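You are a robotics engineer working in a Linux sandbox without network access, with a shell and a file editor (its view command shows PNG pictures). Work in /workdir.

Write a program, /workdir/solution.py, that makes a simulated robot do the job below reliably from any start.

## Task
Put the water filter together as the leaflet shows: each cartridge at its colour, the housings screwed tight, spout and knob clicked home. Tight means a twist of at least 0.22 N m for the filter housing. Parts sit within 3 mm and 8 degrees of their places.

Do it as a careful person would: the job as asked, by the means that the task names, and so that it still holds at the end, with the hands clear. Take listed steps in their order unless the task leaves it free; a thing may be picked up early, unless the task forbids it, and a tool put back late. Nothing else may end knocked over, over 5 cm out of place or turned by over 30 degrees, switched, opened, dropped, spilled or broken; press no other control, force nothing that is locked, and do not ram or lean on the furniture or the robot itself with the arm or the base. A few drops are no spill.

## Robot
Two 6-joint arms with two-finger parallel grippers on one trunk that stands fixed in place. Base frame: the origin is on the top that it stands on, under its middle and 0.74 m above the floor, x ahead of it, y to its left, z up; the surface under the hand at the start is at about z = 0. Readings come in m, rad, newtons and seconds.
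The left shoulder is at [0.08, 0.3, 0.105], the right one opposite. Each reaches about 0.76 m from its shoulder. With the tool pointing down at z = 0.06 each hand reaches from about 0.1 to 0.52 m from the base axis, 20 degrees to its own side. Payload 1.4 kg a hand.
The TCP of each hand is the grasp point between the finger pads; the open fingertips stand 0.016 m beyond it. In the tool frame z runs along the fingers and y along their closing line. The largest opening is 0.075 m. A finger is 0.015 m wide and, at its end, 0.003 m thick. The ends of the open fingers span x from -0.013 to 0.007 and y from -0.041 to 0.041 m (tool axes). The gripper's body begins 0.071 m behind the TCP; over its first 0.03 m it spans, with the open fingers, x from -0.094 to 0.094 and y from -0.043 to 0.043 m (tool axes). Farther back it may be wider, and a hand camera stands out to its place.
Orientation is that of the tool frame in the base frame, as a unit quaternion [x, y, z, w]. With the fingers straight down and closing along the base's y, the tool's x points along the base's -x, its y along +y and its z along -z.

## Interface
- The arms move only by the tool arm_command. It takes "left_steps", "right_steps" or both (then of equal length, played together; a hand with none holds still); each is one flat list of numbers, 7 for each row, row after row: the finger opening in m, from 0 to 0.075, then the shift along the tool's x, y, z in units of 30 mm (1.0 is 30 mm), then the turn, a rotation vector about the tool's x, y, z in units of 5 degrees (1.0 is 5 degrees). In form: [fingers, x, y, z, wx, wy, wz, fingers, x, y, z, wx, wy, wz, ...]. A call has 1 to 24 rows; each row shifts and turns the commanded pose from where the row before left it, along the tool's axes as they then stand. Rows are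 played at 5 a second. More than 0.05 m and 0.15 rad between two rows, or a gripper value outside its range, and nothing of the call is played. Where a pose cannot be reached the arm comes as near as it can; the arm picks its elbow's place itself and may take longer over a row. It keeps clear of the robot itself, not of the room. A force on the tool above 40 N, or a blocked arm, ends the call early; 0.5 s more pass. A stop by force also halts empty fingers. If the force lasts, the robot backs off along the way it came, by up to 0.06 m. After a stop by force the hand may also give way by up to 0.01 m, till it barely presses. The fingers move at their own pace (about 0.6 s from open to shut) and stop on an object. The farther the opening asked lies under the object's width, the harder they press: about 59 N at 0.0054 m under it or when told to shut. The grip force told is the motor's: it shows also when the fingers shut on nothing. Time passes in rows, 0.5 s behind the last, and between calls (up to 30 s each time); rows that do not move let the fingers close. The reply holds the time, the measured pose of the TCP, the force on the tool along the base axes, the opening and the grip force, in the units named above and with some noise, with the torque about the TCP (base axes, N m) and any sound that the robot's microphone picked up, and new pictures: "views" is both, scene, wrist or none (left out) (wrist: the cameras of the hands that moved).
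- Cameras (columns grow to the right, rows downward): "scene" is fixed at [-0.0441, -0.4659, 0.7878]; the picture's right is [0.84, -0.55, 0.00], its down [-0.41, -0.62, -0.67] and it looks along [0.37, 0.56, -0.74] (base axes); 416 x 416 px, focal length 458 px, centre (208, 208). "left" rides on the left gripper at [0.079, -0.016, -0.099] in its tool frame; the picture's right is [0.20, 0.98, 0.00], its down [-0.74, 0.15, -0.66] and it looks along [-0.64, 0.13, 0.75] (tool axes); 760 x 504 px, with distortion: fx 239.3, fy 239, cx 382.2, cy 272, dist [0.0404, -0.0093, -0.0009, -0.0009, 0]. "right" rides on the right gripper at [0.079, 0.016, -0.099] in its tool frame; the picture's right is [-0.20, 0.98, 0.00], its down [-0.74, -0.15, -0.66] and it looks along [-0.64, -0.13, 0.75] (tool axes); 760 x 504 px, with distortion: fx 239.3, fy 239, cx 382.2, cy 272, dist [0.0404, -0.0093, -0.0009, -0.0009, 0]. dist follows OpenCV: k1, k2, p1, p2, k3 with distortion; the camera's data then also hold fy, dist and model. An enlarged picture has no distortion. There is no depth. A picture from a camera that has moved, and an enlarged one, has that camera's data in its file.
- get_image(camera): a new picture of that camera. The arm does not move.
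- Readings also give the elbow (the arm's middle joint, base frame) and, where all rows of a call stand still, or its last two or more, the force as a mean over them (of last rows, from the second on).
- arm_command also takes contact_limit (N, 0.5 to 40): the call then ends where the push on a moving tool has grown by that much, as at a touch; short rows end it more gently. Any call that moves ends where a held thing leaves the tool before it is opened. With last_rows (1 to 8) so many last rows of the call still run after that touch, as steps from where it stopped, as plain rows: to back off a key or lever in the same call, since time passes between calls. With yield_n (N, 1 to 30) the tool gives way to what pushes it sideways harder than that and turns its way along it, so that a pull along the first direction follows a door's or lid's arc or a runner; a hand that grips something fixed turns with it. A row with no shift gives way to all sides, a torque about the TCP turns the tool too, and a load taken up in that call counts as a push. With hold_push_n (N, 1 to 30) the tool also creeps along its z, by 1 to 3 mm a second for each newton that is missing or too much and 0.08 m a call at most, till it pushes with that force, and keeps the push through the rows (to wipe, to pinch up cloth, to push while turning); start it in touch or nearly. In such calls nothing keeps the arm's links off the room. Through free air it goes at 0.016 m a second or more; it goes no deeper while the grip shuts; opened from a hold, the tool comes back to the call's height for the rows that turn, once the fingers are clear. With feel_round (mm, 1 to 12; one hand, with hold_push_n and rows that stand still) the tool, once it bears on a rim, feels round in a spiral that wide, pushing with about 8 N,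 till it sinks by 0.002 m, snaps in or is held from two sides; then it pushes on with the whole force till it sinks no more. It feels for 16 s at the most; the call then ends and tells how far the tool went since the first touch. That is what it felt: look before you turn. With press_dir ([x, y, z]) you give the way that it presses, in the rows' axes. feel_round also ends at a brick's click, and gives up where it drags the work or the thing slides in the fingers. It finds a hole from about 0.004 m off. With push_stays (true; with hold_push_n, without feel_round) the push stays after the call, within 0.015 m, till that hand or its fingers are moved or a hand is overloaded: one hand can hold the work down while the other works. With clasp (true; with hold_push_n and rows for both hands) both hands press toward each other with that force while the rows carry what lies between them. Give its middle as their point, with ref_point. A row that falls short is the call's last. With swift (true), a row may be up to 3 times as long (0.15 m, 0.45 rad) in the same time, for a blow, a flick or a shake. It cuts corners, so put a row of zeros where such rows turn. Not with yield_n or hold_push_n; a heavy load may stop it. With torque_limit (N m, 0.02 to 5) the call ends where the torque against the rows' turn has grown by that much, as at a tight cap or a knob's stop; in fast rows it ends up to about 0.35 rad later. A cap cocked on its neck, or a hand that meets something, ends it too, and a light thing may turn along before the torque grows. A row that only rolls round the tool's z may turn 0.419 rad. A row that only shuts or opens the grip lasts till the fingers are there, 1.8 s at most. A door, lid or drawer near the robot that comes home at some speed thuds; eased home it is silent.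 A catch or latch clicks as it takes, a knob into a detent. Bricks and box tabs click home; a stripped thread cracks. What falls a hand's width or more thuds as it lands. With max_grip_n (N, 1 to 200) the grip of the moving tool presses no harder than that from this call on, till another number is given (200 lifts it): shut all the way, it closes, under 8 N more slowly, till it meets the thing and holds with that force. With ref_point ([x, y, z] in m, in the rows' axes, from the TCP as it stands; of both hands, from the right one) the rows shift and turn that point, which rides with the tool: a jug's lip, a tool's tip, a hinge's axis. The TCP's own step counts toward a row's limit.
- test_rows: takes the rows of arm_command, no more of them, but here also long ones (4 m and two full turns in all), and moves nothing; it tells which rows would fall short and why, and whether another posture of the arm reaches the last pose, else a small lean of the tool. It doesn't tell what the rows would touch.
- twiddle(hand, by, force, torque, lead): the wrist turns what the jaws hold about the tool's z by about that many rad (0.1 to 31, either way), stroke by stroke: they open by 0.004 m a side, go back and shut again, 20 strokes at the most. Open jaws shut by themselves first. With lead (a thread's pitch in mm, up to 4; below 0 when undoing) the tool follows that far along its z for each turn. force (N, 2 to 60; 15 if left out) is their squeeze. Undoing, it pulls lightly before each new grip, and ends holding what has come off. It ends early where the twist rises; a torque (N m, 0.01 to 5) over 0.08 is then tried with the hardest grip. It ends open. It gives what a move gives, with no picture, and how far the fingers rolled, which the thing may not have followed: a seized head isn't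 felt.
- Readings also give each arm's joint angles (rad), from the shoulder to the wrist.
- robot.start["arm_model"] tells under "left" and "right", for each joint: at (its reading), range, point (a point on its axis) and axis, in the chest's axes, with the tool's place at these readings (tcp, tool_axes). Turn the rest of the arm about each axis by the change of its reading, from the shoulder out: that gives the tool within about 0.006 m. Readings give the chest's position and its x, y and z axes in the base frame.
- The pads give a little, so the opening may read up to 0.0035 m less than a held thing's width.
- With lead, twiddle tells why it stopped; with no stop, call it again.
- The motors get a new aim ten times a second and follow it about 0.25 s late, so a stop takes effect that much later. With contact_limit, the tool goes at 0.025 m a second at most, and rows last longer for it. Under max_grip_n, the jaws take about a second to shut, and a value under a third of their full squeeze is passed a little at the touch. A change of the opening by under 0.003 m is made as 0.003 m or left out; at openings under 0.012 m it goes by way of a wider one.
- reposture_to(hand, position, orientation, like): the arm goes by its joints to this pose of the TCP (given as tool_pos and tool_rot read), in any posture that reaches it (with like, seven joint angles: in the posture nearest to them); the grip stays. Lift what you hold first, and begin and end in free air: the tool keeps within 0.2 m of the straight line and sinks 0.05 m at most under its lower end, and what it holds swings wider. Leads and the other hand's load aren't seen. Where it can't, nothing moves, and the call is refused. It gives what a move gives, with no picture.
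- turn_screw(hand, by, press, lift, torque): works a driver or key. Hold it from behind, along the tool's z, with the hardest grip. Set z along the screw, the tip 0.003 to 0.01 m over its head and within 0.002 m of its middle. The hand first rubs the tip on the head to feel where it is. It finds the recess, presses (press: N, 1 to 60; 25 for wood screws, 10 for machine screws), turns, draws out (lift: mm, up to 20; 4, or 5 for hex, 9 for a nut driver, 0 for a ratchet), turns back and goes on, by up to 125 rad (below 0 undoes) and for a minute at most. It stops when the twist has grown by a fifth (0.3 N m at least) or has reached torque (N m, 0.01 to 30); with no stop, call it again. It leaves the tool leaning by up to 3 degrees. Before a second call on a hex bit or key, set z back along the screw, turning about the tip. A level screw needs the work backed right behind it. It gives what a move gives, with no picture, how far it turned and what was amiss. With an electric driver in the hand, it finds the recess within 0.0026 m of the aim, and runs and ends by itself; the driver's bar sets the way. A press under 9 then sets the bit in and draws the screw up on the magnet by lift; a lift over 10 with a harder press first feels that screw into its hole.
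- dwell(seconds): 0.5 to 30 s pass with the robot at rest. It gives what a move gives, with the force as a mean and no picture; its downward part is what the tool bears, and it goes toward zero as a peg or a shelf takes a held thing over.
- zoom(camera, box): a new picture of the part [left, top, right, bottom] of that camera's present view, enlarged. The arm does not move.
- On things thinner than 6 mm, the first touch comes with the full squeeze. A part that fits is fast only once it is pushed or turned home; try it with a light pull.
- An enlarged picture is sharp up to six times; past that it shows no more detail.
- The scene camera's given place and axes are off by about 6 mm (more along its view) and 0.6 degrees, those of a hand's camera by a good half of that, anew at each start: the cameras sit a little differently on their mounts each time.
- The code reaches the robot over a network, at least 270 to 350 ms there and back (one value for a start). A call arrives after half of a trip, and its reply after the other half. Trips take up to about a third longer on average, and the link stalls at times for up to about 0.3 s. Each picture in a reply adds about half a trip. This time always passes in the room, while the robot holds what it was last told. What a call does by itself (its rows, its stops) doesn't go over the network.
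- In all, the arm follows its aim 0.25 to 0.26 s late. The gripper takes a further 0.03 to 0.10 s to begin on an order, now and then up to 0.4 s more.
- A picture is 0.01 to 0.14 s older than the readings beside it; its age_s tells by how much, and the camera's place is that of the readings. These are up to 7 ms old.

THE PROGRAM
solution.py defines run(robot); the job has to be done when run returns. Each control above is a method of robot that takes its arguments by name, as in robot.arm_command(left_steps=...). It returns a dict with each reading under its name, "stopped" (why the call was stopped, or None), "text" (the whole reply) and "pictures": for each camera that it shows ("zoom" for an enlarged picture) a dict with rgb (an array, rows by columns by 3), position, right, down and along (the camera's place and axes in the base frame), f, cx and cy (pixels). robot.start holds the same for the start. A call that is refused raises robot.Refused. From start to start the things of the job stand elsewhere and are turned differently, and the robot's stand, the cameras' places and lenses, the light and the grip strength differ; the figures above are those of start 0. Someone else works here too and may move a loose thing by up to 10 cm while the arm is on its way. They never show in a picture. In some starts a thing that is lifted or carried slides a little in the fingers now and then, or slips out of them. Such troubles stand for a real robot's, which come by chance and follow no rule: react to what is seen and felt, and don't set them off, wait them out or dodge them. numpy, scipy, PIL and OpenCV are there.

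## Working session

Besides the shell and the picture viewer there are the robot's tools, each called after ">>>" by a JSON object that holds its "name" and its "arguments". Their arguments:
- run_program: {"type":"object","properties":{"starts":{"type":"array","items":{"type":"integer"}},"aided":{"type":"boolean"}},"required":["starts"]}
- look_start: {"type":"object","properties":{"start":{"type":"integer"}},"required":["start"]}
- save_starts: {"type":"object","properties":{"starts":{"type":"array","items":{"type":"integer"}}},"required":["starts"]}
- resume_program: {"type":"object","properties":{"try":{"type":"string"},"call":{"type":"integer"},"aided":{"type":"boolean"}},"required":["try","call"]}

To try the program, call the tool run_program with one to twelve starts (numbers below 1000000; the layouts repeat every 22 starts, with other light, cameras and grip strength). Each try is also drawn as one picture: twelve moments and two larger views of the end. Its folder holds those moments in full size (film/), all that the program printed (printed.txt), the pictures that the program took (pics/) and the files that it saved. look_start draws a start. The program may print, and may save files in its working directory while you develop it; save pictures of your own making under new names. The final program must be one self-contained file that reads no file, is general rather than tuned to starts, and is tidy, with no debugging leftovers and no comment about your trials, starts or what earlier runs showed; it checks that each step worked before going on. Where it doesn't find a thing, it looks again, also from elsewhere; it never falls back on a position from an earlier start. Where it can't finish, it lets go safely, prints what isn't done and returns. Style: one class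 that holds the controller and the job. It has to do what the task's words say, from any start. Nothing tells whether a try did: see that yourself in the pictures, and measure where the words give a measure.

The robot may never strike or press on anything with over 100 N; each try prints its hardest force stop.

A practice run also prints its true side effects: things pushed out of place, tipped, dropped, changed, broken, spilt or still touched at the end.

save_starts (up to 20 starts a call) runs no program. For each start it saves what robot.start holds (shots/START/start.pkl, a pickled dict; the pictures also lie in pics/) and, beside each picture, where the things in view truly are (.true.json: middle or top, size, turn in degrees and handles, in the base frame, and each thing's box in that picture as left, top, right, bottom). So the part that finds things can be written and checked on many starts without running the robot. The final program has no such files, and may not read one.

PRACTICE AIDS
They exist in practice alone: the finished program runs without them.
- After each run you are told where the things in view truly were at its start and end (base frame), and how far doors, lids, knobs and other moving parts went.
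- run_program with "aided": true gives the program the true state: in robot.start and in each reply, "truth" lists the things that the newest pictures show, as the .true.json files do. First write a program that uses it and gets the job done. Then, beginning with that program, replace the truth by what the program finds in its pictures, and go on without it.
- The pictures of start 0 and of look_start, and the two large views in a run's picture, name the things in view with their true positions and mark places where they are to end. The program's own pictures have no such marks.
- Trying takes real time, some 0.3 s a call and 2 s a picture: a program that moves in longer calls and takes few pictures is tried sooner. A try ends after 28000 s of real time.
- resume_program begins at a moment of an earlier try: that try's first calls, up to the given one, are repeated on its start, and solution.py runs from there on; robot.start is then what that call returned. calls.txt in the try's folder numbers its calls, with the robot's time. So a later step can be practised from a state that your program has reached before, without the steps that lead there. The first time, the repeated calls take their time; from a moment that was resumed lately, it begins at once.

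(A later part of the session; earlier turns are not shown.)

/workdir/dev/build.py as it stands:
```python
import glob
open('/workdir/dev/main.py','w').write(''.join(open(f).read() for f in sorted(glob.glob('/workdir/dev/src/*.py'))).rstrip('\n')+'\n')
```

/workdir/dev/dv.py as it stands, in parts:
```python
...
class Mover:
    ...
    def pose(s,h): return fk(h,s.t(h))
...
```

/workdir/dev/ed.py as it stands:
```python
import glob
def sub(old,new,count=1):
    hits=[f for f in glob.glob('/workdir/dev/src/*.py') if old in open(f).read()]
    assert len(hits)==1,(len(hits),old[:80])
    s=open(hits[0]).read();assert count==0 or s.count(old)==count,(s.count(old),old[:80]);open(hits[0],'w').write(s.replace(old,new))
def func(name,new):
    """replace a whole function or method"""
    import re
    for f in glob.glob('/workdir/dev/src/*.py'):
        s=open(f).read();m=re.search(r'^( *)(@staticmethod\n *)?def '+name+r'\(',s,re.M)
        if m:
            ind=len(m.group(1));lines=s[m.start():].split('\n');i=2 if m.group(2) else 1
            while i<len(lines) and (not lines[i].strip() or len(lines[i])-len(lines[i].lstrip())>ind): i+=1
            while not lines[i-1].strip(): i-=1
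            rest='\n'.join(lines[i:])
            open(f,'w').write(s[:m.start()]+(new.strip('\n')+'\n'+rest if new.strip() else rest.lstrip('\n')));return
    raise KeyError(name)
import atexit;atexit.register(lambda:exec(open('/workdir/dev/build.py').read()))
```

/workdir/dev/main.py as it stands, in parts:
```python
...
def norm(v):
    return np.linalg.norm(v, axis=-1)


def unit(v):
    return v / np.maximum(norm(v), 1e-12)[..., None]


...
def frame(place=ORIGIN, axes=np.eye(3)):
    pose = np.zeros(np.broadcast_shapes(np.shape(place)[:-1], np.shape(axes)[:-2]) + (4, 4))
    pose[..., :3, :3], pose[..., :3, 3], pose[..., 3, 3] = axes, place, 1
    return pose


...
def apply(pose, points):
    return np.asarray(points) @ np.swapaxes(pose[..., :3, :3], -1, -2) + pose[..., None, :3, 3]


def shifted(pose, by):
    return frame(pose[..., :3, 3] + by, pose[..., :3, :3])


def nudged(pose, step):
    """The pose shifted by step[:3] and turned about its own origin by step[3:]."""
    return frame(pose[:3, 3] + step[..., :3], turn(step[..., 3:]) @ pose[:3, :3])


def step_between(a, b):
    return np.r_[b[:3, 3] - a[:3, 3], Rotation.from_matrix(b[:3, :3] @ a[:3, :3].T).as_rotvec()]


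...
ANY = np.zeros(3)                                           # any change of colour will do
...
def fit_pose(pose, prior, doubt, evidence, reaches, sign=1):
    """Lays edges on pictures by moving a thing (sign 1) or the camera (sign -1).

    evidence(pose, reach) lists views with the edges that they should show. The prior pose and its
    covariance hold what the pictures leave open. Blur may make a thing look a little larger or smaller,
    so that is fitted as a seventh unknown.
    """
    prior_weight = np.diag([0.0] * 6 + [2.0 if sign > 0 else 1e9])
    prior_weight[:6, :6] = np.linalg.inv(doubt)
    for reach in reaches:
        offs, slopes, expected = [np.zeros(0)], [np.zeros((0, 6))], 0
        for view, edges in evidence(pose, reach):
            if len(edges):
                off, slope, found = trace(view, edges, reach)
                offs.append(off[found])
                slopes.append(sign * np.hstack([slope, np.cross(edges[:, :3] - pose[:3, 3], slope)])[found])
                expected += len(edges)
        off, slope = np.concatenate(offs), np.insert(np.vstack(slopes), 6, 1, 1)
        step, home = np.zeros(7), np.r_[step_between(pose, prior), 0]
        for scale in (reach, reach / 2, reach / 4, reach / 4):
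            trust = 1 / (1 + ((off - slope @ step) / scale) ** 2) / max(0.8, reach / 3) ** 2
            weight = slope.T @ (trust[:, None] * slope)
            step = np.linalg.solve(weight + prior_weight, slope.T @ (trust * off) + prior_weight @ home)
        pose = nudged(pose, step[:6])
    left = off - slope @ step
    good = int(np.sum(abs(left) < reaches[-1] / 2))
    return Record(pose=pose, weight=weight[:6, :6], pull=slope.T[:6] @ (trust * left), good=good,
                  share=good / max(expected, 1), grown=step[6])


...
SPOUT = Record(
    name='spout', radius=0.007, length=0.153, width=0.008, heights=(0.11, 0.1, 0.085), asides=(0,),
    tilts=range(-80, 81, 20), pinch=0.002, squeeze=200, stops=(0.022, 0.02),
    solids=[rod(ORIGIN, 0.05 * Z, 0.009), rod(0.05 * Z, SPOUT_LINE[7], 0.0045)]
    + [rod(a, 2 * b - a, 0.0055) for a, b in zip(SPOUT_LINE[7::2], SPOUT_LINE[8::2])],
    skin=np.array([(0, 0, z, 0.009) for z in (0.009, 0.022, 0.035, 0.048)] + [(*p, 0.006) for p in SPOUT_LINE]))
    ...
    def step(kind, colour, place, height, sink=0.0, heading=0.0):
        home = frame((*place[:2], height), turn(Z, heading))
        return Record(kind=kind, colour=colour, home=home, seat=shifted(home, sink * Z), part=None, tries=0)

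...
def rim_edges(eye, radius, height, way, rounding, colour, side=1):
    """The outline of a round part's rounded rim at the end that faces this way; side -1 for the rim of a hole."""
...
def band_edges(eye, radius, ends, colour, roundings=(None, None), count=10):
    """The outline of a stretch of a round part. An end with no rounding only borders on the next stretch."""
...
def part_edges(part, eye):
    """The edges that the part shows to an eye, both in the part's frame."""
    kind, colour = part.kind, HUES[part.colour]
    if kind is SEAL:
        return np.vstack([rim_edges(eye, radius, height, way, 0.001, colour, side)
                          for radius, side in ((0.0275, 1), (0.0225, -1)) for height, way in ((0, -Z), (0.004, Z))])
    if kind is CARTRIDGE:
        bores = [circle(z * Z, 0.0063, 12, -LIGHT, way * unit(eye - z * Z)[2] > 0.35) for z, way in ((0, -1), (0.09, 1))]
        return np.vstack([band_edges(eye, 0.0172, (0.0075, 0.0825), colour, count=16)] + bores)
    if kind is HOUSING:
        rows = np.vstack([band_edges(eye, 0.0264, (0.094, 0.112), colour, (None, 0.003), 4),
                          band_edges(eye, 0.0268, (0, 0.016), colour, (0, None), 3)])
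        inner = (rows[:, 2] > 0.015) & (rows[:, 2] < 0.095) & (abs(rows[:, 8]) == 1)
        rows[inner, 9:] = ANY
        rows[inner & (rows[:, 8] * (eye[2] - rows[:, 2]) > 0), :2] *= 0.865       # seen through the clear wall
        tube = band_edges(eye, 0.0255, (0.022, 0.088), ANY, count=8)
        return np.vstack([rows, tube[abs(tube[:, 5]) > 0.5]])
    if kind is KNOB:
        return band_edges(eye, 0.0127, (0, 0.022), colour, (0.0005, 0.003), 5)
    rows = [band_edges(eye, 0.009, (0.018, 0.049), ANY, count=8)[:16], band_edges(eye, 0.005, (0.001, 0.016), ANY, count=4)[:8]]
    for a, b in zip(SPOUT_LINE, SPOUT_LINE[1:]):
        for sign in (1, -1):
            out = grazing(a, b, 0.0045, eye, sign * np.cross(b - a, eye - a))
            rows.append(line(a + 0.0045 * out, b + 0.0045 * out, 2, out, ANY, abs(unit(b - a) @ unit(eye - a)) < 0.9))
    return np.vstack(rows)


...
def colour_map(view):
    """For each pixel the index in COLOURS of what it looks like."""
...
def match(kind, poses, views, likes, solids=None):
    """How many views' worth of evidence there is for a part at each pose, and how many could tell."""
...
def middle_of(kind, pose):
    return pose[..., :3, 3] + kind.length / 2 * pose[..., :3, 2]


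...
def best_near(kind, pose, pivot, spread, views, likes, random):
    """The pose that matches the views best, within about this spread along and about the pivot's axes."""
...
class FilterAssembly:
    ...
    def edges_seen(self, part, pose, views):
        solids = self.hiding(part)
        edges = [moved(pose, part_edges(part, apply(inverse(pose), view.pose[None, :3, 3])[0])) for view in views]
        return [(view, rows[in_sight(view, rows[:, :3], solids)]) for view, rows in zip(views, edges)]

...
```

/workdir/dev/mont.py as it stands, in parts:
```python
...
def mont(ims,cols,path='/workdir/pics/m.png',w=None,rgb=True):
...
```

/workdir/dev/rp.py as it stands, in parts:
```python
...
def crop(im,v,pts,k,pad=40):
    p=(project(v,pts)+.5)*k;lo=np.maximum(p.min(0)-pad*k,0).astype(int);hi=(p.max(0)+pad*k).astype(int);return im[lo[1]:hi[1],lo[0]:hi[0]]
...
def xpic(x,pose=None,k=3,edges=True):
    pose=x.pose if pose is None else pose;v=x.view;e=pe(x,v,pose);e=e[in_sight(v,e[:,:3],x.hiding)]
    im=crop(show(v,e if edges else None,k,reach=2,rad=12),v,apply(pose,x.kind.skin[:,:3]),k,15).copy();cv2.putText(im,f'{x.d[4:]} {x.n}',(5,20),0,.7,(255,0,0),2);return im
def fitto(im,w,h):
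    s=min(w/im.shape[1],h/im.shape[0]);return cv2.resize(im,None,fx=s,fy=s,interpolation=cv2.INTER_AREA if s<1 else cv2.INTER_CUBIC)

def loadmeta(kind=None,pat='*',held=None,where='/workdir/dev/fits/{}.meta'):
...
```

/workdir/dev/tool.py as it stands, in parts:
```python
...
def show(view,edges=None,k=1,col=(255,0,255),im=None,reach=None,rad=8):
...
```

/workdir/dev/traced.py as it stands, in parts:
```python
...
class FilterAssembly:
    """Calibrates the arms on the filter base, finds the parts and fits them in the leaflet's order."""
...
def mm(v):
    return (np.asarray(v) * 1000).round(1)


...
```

View /workdir/pics/m.png

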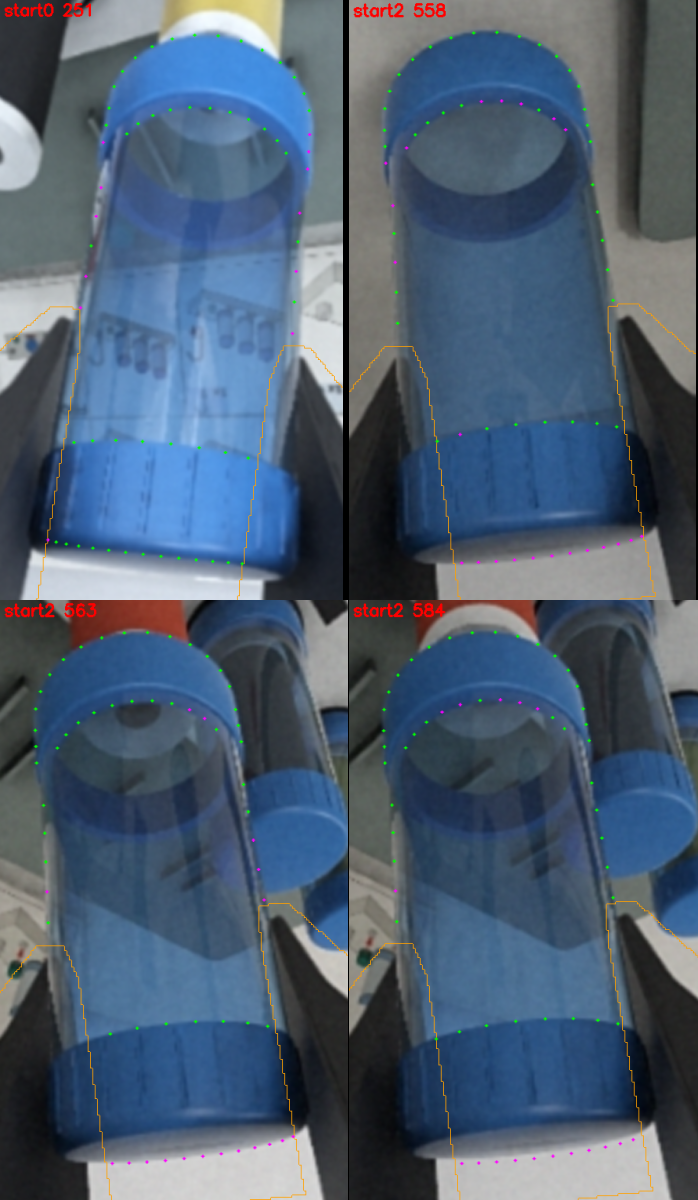

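```bash
cd /workdir/dev; cat > e.py <<'EOF'
from ed import *
sub('''    good = int(np.sum(abs(left) < reaches[-1] / 2))
    return Record(pose=pose, weight=weight[:6, :6], pull=slope.T[:6] @ (trust * left), good=good,
                  share=good / max(expected, 1), grown=step[6])''','''    good, away = int(np.sum(abs(left) < reaches[-1] / 2)), np.r_[step_between(prior, pose), step[6]]
    support = np.sum(2.5 / (1 + (left / 0.8) ** 2)) - expected - away @ prior_weight @ away
    return Record(pose=pose, weight=weight[:6, :6], pull=slope.T[:6] @ (trust * left), good=good,
                  share=good / max(expected, 1), support=support)''')
func('measure','''
    def measure(self, part, views, pivot, spread, tries=0):
        """Fits the part to the views; its pose may be off by about the spread along and about the pivot's axes."""
        kind, axes, spread = part.kind, pivot[:3, :3], np.array(spread)
        root = np.block([[axes, np.cross(axes.T, part.pose[:3, 3] - pivot[:3, 3]).T], [0 * axes, axes]]) * spread
        starts = [part.pose, *nudged(part.pose, self.random.normal(size=(tries, 6)) @ root.T)]
        if kind is not SPOUT:
            likes = self.likes(part, views)
            starts.append(best_near(kind, part.pose, pivot, spread, views, likes, self.random))
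        fits = [fit_pose(start, part.pose, root @ root.T, lambda pose, _: self.edges_seen(part, pose, views), (5, 3, 2, 2))
                for start in starts]
        fit = max(fits, key=lambda fit: fit.support)
        fit.score, fit.telling = len(views) * fit.share, len(views) * 0.6
        if kind is not SPOUT:
            fit.score, fit.telling = np.ravel(match(kind, fit.pose[None], views, likes, self.hiding(part)))
        fit.sound = fit.good >= 10 and fit.share > 0.35 and fit.score >= (1.25 - 2 * fit.share) * fit.telling
        return fit
''')
EOF
python e.py; cat > i2.py <<'EOF'
from rp import *
class J(FilterAssembly):
    def __init__(s): s.random=np.random.default_rng(0);s.parts=[]
    def hiding(s,part): return s.hid
j=J();rs=np.random.default_rng(1)
def hyps(x,prior):
    v=x.view;part=Record(kind=x.kind,colour=x.colour,pose=prior);j.hid=x.hiding
    y=v.tool[:3,1];up=unit(Z-y*y[2]);pivot=frame(v.tool[:3,3],np.c_[np.cross(y,up),y,up]);sp=x.kind is SPOUT
    return [j.measure(part,[v],pivot,[a,.0007,b,.02,c,.02+c*sp],t) for a,b,c,t in ((.001,.001,.03,0),(.001,.007,.04,6),(.006,.006,.18,12))]
if __name__=='__main__':
  for x in loadmeta(sys.argv[1],held=True):
    x.view.colours=colour_map(x.view)
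    off=0.029*x.pose[:3,0]*(x.kind is SPOUT)
    true=shifted(x.pose,x.true-middle_of(x.kind,x.pose)-off);t0=time.time()
    out=f'{x.d[4:]} {x.n:4d} '
    for slide in (0,.009):
        prior=shifted(true,rs.normal(size=3)*.0007+slide*Z)
        F=hyps(x,prior)
        out+=' | '+' '.join(f'{f.support:4.0f}:{f.share:.2f}:{norm(mm(middle_of(x.kind,f.pose)+off-x.true)):4.1f}' for f in F)
    print(out,f'{time.time()-t0:.1f}s')
EOF
python i2.py housing
```

```text
start0  248  |   35:0.71: 1.0   35:0.71: 1.0   55:0.84: 5.3 |  -18:0.35: 8.5   34:0.69: 1.4   38:0.69: 1.4 3.0s
start0  251  |   21:0.61: 1.0   32:0.70: 4.1   50:0.80: 6.9 |  -17:0.31: 9.4   25:0.66: 4.1   45:0.82: 6.9 1.6s
start0  258  |   22:0.63: 0.4   28:0.67: 3.8   27:0.66: 1.4 |  -21:0.28: 7.7   42:0.87: 6.1   19:0.66: 2.2 2.1s
start0  264  |   27:0.66: 1.2   46:0.81: 1.7   50:0.82: 1.7 |  -19:0.30: 9.9   26:0.72: 3.9   30:0.72: 1.3 2.1s
start0  271  |   22:0.66: 1.0   18:0.64: 0.6   20:0.64: 0.8 |   -8:0.41: 8.9   44:0.81: 1.4   19:0.63: 2.4 1.8s
start0  359  |   53:0.89: 2.2   55:0.86: 2.3   56:0.86: 2.3 |  -22:0.24:10.1   54:0.86: 2.2   53:0.87: 2.2 2.1s
start0  362  |   56:0.84: 0.5   57:0.84: 0.6   57:0.84: 0.5 |  -22:0.27: 8.2   54:0.84: 0.5   32:0.69: 2.6 1.5s
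start0  369  |   49:0.82: 1.5   52:0.82: 1.7   54:0.84: 2.3 |  -23:0.30: 8.0   50:0.82: 1.8   27:0.66: 2.1 1.6s
start0  374  |   49:0.82: 2.5   57:0.86: 2.7   57:0.87: 2.9 |  -26:0.25: 9.6   30:0.65: 1.6   50:0.84: 3.0 1.8s
start0  379  |   23:0.67: 0.8   24:0.69: 0.9   40:0.80: 3.3 |  -37:0.24: 8.7   26:0.70: 1.0   23:0.70: 1.2 2.0s
start0  478  |   46:0.94: 3.7   48:0.94: 3.7   54:0.94: 3.8 |  -23:0.27: 8.7   50:0.94: 3.8   54:0.94: 3.8 1.6s
start0  481  |   51:0.92: 1.8   50:0.94: 1.9   56:0.96: 2.0 |  -20:0.22: 8.5   47:0.94: 1.9   52:0.96: 2.0 2.2s
start0  488  |   53:0.96: 2.3   54:0.94: 2.3   59:0.96: 2.4 |  -23:0.18: 8.1   -5:0.47: 0.9   49:0.98: 2.4 2.0s
start0  495  |    6:0.61: 0.8   22:0.81: 1.4   38:0.92: 1.4 |  -19:0.24: 7.6   10:0.76: 0.6   20:0.73: 0.5 1.8s
start0  501  |   35:0.75: 0.5   36:0.75: 0.6   39:0.83: 2.8 |    2:0.55: 8.5   37:0.75: 0.7   38:0.82: 2.7 1.5s
start2  226  |   45:0.85: 1.3   46:0.87: 1.5   47:0.87: 1.4 |  -20:0.22: 7.3   43:0.85: 1.2   28:0.74: 3.0 1.5s
start2  230  |   33:0.81: 3.3   48:0.86: 4.9   46:0.84: 4.9 |    7:0.51:10.0   40:0.82: 4.4   28:0.86: 3.0 1.5s
start2  256  |   71:0.96: 2.2   80:0.97: 2.3   83:0.94: 2.5 |  -24:0.32: 8.1   81:0.97: 2.5   80:0.97: 2.5 2.0s
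start2  259  |   67:0.91: 2.4   69:0.91: 2.4   69:0.91: 2.4 |  -24:0.27: 9.3   64:0.90: 2.3   65:0.90: 2.4 1.5s
start2  266  |   75:0.96: 1.7   76:0.96: 1.8   78:0.97: 1.8 |  -22:0.29: 8.7   74:0.96: 1.8   72:0.93: 1.8 1.4s
start2  273  |   67:0.91: 2.0   68:0.90: 2.0   67:0.91: 1.9 |  -23:0.29: 8.5   70:0.91: 2.1   70:0.91: 2.1 1.4s
start2  280  |   57:0.89: 1.7   60:0.90: 1.7   65:0.90: 1.9 |  -18:0.31: 9.3   60:0.90: 1.8   64:0.91: 1.9 1.5s
start2  433  |   54:0.83: 0.9   55:0.84: 0.9   55:0.83: 0.9 |  -16:0.32: 6.2   53:0.84: 0.9   37:0.75: 1.9 1.8s
start2  436  |   53:0.82: 0.8   53:0.82: 0.8   56:0.84: 0.8 |  -23:0.25: 8.1   52:0.81: 0.9   21:0.63: 0.7 2.0s
start2  443  |   55:0.79: 1.1   51:0.80: 1.3   56:0.81: 1.1 |  -24:0.25: 6.9   49:0.80: 1.3   53:0.81: 1.0 1.5s
start2  450  |   55:0.84: 1.1   56:0.82: 1.1   57:0.84: 1.1 |  -18:0.34: 8.7   -8:0.45: 2.7   54:0.90: 1.0 1.9s
start2  457  |   36:0.74: 0.8   45:0.79: 1.2   50:0.80: 1.5 |  -25:0.23: 8.9   47:0.74: 0.9    5:0.51: 2.1 1.8s
start2  558  |   36:0.76: 1.3   37:0.78: 1.3   40:0.75: 3.0 |  -25:0.30: 8.3   41:0.77: 1.8   40:0.77: 2.0 1.8s
start2  563  |   43:0.76: 0.2   43:0.76: 0.2   42:0.75: 0.8 |  -22:0.29: 9.5   40:0.75: 0.4    6:0.53: 3.3 1.6s
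start2  570  |   41:0.78: 0.6   41:0.78: 0.5   42:0.78: 0.6 |  -24:0.35: 9.2   41:0.78: 0.6   41:0.78: 0.6 1.8s
start2  575  |   44:0.75: 1.1   44:0.75: 1.2   44:0.75: 1.2 |  -26:0.33: 7.2   -3:0.50:17.4   41:0.75: 1.8 1.6s
start2  581  |   38:0.75: 0.4   42:0.76: 0.6   39:0.75: 0.5 |  -23:0.26: 9.8   24:0.63: 0.5   38:0.75: 0.6 1.5s
start2  584  |   39:0.73: 1.1   39:0.73: 1.1   39:0.72:10.3 |  -25:0.28: 9.3   -5:0.50: 2.6   34:0.78: 0.9 1.6s
start2  587  |   42:0.73: 0.8   43:0.73: 0.6   40:0.71: 1.8 |  -31:0.21: 9.4   -4:0.36:17.4   20:0.64: 2.1 2.3s
start2  593  |   42:0.76: 0.5   44:0.78: 0.5   41:0.75: 0.5 |  -21:0.32: 7.9    5:0.56: 2.7   16:0.62: 1.0 1.5s
start2  597  |   39:0.74: 0.2   39:0.74: 0.4   39:0.74: 0.2 |  -19:0.30: 8.5   38:0.74: 0.4   27:0.64: 1.9 1.4s
start5  239  |   58:0.86: 1.1   59:0.86: 1.1   59:0.86: 1.1 |  -21:0.27: 8.3   57:0.88: 1.1   33:0.72: 1.5 1.5s
start5  242  |   53:0.84: 1.0   50:0.82: 1.0   55:0.84: 1.1 |  -16:0.30: 9.7   49:0.81: 1.0   52:0.82: 1.1 1.4s
start5  248  |   49:0.82: 0.7   50:0.82: 0.7   51:0.82: 0.8 |  -24:0.25: 7.2   48:0.82: 0.9   51:0.82: 0.9 1.4s
start5  255  |   32:0.69: 1.3   32:0.69: 1.3   33:0.75: 2.4 |  -25:0.27: 7.8   34:0.81: 0.5   42:0.79: 1.9 1.9s
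start5  257  |   30:0.74: 1.8   32:0.76: 1.9   42:0.79: 0.9 |  -33:0.19: 8.4   31:0.76: 2.9   37:0.75: 3.6 1.5s
start5  346  |   60:0.89: 1.5   62:0.90: 1.4   64:0.90: 1.6 |  -22:0.26: 8.3   58:0.89: 1.6   60:0.90: 1.6 1.5s
start5  349  |   48:0.81: 1.3   49:0.81: 1.5   54:0.83: 1.4 |  -20:0.28: 9.0   45:0.85: 1.5   51:0.83: 1.5 1.5s
start5  356  |   48:0.87: 1.8   49:0.87: 1.9   52:0.82: 2.3 |  -28:0.23: 8.6   44:0.81: 1.8   46:0.82: 2.4 1.5s
start5  363  |   41:0.84: 2.2   46:0.82: 2.3   48:0.81: 2.6 |  -28:0.20: 7.5   43:0.84: 2.4   45:0.85: 2.5 1.5s
start5  370  |   49:0.85: 1.5   50:0.85: 1.5   53:0.85: 1.6 |  -31:0.22: 8.4   50:0.84: 1.8   52:0.87: 1.6 1.5s
start5  484  |   30:0.82: 2.2   42:0.86: 2.5   43:0.86: 2.5 |   -7:0.37: 8.7   37:0.84: 2.3   39:0.88: 2.4 1.8s
start5  487  |   28:0.78: 2.3   29:0.76: 2.3   37:0.81: 2.5 |  -25:0.24: 8.7   25:0.76: 2.2    7:0.60: 4.8 1.4s
start5  494  |   26:0.78: 2.4   27:0.78: 2.4   33:0.82: 2.5 |  -27:0.20: 9.8   17:0.67: 1.5   13:0.62: 4.6 1.5s
start5  501  |   22:0.80: 3.7   24:0.80: 3.8   37:0.82: 4.0 |  -28:0.21: 9.7  -13:0.33: 2.3   -4:0.49:17.9 1.7s
start5  508  |   35:0.82: 1.8   35:0.82: 1.8   37:0.82: 1.9 |  -22:0.24: 8.2   32:0.84: 1.8   10:0.58: 1.3 1.7s
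```

```bash
cd /workdir/dev; cat > i3.py <<'EOF'
from i2 import *
ims=[]
for x in loadmeta('housing',held=True):
    if (x.d[-1],x.n) in (('0',248),('0',251),('0',379),('5',255)):
        x.view.colours=colour_map(x.view);true=shifted(x.pose,x.true-middle_of(x.kind,x.pose))
        F=hyps(x,true);ims.append(fitto(xpic(x,F[0].pose,k=4),420,900));print(x.view.fit if hasattr(x.view,'fit') else '')
mont(ims,4)
EOF
python i3.py
```

```text
(no output)
```

View /workdir/pics/m.png

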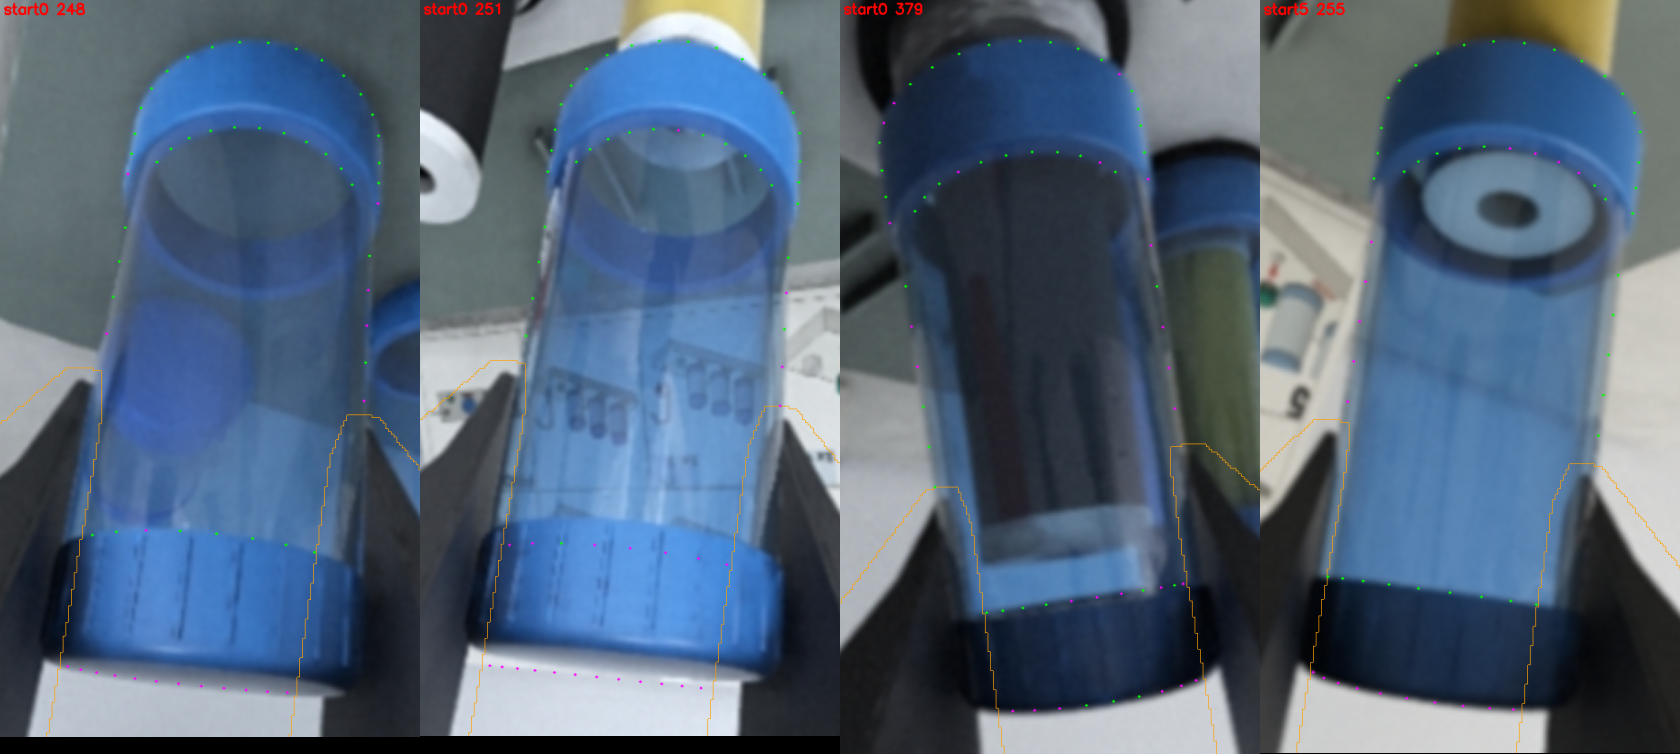

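```bash
cd /workdir/dev; cat > i4.py <<'EOF'
from i2 import *
import traced
mode=sys.argv[2]
def es(s,part,pose,views,reach=9):
    out=FilterAssembly.edges_seen(s,part,pose,views)
    for v,e in out:
        if mode=='any' or (mode=='late' and reach<=2) or (mode=='late3' and reach<=3): e[:,9:]=0
    return out
def measure(self,part,views,pivot,spread,tries=0):
    kind, axes, spread = part.kind, pivot[:3, :3], np.array(spread)
    root = np.block([[axes, np.cross(axes.T, part.pose[:3, 3] - pivot[:3, 3]).T], [0 * axes, axes]]) * spread
    starts = [part.pose, *nudged(part.pose, self.random.normal(size=(tries, 6)) @ root.T)]
    if kind is not SPOUT: starts.append(best_near(kind, part.pose, pivot, spread, views, self.likes(part, views), self.random))
    return max([fit_pose(start, part.pose, root @ root.T, lambda pose, r: es(self,part, pose, views,r), (8,5, 3, 2, 2) if tries else (5,3,2,2)) for start in starts],key=lambda f:f.support)
J.measure=measure
E=[]
for x in loadmeta(sys.argv[1],held=True):
    x.view.colours=colour_map(x.view);off=0.029*x.pose[:3,0]*(x.kind is SPOUT)
    true=shifted(x.pose,x.true-middle_of(x.kind,x.pose)-off);row=[]
    for slide in (0,.009):
        F=hyps(x,shifted(true,rs.normal(size=3)*.0007+slide*Z));k=np.argmax([f.support-p for f,p in zip(F,(0,8,14))]);f=F[k]
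        row.append(np.r_[mm(middle_of(x.kind,f.pose)+off-x.true),k,f.share,f.support])
    E.append(row)
    if len(sys.argv)>3: print(x.d,x.n,row)
E=np.array(E)
for i in (0,1):
    n=norm(E[:,i,:3]);print(sys.argv[1],mode,'slide',i,'n',len(n),'mean',E[:,i,:3].mean(0).round(2),'med',np.median(n).round(2),'worst',np.sort(n)[-5:].round(1),'H',np.bincount(E[:,i,3].astype(int),minlength=3),'share',np.percentile(E[:,i,4],(0,10,50)).round(2))
EOF
(for m in hue late; do python i4.py housing $m; done) > a1.txt & (for m in late3 any; do python i4.py housing $m; done) > a2.txt; wait; cat a1.txt a2.txt
```

```text
housing hue slide 0 n 51 mean [ 0.25 -0.33 -1.1 ] med 1.54 worst [4.  4.9 5.3 6.4 6.9] H [39  7  5] share [0.69 0.75 0.82]
housing hue slide 1 n 51 mean [ 0.39 -0.05 -0.78] med 1.77 worst [ 4.4  6.4  6.9 10.6 16.8] H [ 0 36 15] share [0.47 0.71 0.82]
housing late slide 0 n 51 mean [ 0.14  0.04 -1.23] med 1.8 worst [2.6 2.8 3.7 4.3 4.5] H [38  7  6] share [0.74 0.83 0.91]
housing late slide 1 n 51 mean [ 0.29  0.09 -0.84] med 1.84 worst [ 2.8  3.8  4.   5.9 17.3] H [ 0 37 14] share [0.44 0.81 0.91]
housing late3 slide 0 n 51 mean [ 0.15  0.05 -1.23] med 1.78 worst [2.6 2.8 3.2 3.7 4.3] H [42  4  5] share [0.74 0.81 0.91]
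housing late3 slide 1 n 51 mean [ 0.26  0.1  -0.81] med 1.82 worst [ 2.7  3.8  4.   5.8 17.3] H [ 0 39 12] share [0.47 0.79 0.91]
housing any slide 0 n 51 mean [ 0.15  0.06 -1.26] med 1.78 worst [2.6 2.8 3.7 4.4 4.4] H [42  5  4] share [0.74 0.83 0.91]
housing any slide 1 n 51 mean [ 0.23  0.12 -0.79] med 1.82 worst [ 2.7  2.9  3.8  4.  17.6] H [ 0 45  6] share [0.47 0.79 0.92]
```

```bash
cd /workdir/dev; (for m in hue late any; do python i4.py cartridge $m; done; python i4.py spout hue v) > a1.txt & (for m in hue late any; do python i4.py knob $m; python i4.py seal $m 2>/dev/null; done) > a2.txt; wait; cat a1.txt a2.txt | cut -c1-200
```

```text
cartridge late slide 0 n 37 mean [-0.26 -0.15 -0.85] med 1.21 worst [1.7 1.7 1.8 2.5 2.9] H [35  2  0] share [0.88 0.96 1.  ]
cartridge late slide 1 n 37 mean [-0.08 -0.08 -0.67] med 1.39 worst [2.8 2.9 3.  3.6 9. ] H [ 1 35  1] share [0.72 0.9  1.  ]
cartridge any slide 0 n 37 mean [-0.31 -0.11 -0.63] med 1.24 worst [1.7 1.7 1.8 2.1 3.5] H [35  2  0] share [0.79 0.91 1.  ]
cartridge any slide 1 n 37 mean [-0.11 -0.06 -0.75] med 1.34 worst [2.2 2.8 3.  3.6 3.7] H [ 0 36  1] share [0.83 0.94 1.  ]
031_start2 765 [array([ 0.8   , -0.6   ,  0.2   ,  0.    ,  0.7143, 17.7633]), array([-0.3   , -1.    , -0.6   ,  1.    ,  0.75  , 16.2676])]
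031_start2 767 [array([ 0.8   ,  0.4   , -0.2   ,  0.    ,  0.814 , 32.1546]), array([ 0.9  , -0.2  ,  9.3  ,  0.   ,  0.8  , 23.643])]
031_start2 771 [array([ 0.8   ,  0.    , -0.4   ,  0.    ,  0.7674, 24.1694]), array([ 1.    , -0.2   ,  8.9   ,  0.    ,  0.6944, 23.4393])]
spout hue slide 0 n 3 mean [ 0.8  -0.07 -0.13] med 0.92 worst [0.9 0.9 1. ] H [3 0 0] share [0.71 0.72 0.77]
spout hue slide 1 n 3 mean [ 0.53 -0.47  5.87] med 8.96 worst [1.2 9.  9.3] H [2 1 0] share [0.69 0.71 0.75]
knob hue slide 0 n 6 mean [-0.82  0.13 -2.43] med 1.07 worst [0.8 0.9 1.2 6.5 7. ] H [4 2 0] share [0.55 0.78 1.  ]
knob hue slide 1 n 6 mean [-0.75 -0.82 -1.15] med 1.54 worst [1.1 1.5 1.6 6.2 7.4] H [0 5 1] share [0.56 0.78 1.  ]
knob late slide 0 n 6 mean [-0.73  0.13 -2.27] med 0.89 worst [0.5 0.7 1.1 5.8 7.6] H [4 2 0] share [1. 1. 1.]
knob late slide 1 n 6 mean [-0.63  0.4  -2.15] med 0.96 worst [0.6 0.8 1.2 5.2 8.6] H [0 6 0] share [1. 1. 1.]
knob any slide 0 n 6 mean [-0.73  0.13 -2.27] med 0.89 worst [0.5 0.7 1.1 5.8 7.6] H [4 2 0] share [1. 1. 1.]
knob any slide 1 n 6 mean [-0.63  0.4  -2.17] med 0.96 worst [0.7 0.8 1.2 5.2 8.6] H [0 6 0] share [1. 1. 1.]Traceback (most recent call last):
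  File "/workdir/dev/i4.py", line 1, in <module>
    from i2 import *
  File "/workdir/dev/i2.py", line 1, in <module>
    from rp import *
  File "/workdir/dev/rp.py", line 6, in <module>
    from traced import *
  File "/workdir/dev/traced.py", line 6, in <module>
    """
    ^^
NameError: name 'np' is not defined
```

```bash
cd /workdir/dev; cat > i3.py <<'EOF'
from i2 import *
ims=[]
for x in list(loadmeta('knob',held=True))+list(loadmeta('spout',held=True)):
    print(x.d,x.n,mm(middle_of(x.kind,x.pose)-x.true),mm(x.true),x.t.get('tilt'))
    if x.kind is SPOUT and x.n==767: continue
    true=shifted(x.pose,x.true-middle_of(x.kind,x.pose)-0.029*x.pose[:3,0]*(x.kind is SPOUT))
    ims.append(fitto(xpic(x,true,k=5),420,520))
mont(ims,4)
EOF
python i3.py
```

```text
031_start2 696 [-2.1  1.  -5.9] [202. -94.  51.] 0
031_start2 699 [-0.1  0.  -0.5] [ -25. -115.   84.] 2
031_start2 703 [ 0.1  0.5 -0.8] [ -26. -114.   74.] 2
031_start5 608 [-2.4 -3.6 -1.6] [ 212. -125.   48.] 0
031_start5 612 [-3.8  2.3  7.7] [ -21. -114.   78.] 2
031_start5 614 [-1.4  1.   1.8] [ -24. -117.   74.] 10
031_start2 765 [30.1 16.9 -1.9] [ 122. -179.  116.] 4
031_start2 767 [ 1.8 30.4 -2.8] [  17. -173.  158.] 1
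031_start2 771 [ 1.2 31.3 -1.9] [  20. -168.  146.] 0
```

View /workdir/pics/m.png

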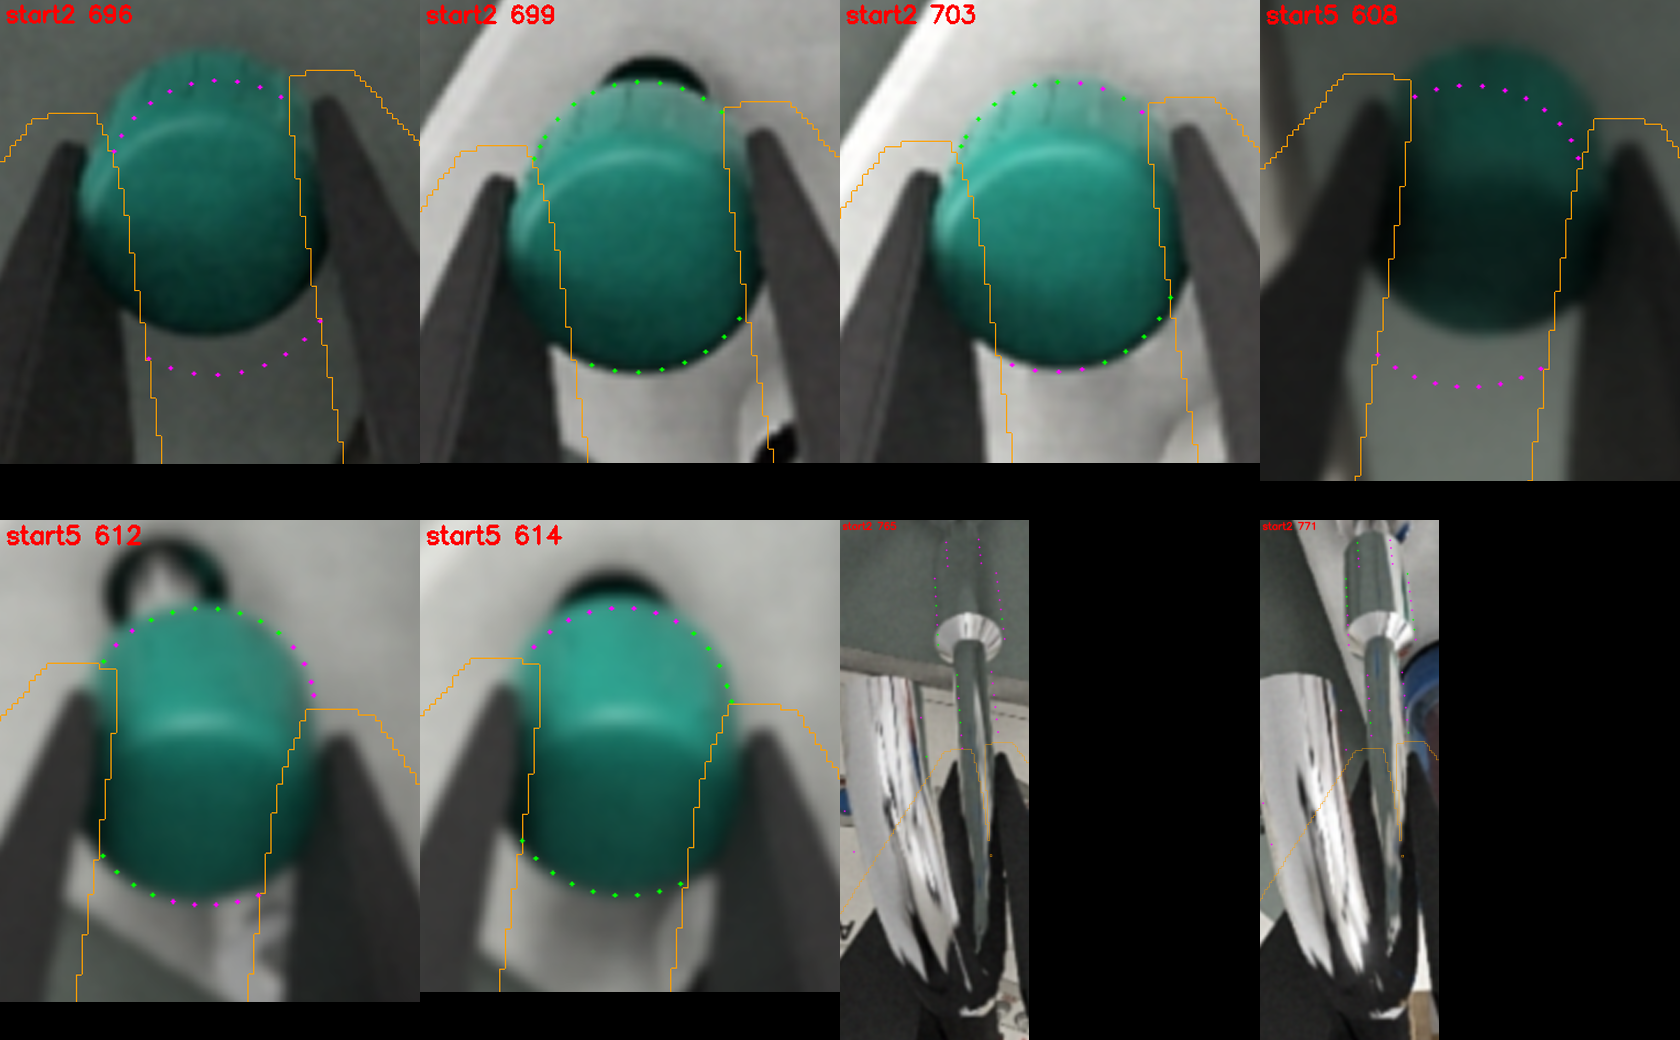

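```bash
cd /workdir/dev; cat > e.py <<'EOF'
from ed import *
sub('''        return np.vstack([band_edges(eye, 0.0172, (0.0075, 0.0825), colour, count=16)] + bores)''',
'''        rims = [rim_edges(eye, 0.016, z, way * Z, 0.001, ANY)[::2] for z, way in ((0, -1), (0.09, 1))]
        return np.vstack([band_edges(eye, 0.0172, (0.0075, 0.0825), colour, count=16)] + bores + rims)''')
sub('''    rows = [band_edges(eye, 0.009, (0.018, 0.049), ANY, count=8)[:16], band_edges(eye, 0.005, (0.001, 0.016), ANY, count=4)[:8]]
''','''    rows = [band_edges(eye, 0.009, (0.018, 0.049), ANY, count=8), band_edges(eye, 0.005, (0, 0.016), ANY, (0.001, None), 4)]
''')
EOF
python e.py; cat > i3.py <<'EOF'
from i2 import *
ims=[]
for i,x in enumerate(loadmeta('cartridge',held=True)):
    if i%6==0: ims.append(fitto(xpic(x,k=5),420,520))
for x in loadmeta('spout',held=True):
    v=x.view;e=pe(x,v);ims.append(fitto(crop(show(v,e,8,reach=2,rad=14),v,apply(x.pose,x.kind.skin[:5,:3]),8,22),420,520))
mont(ims,5)
EOF
python i3.py
```

```text
(no output)
```

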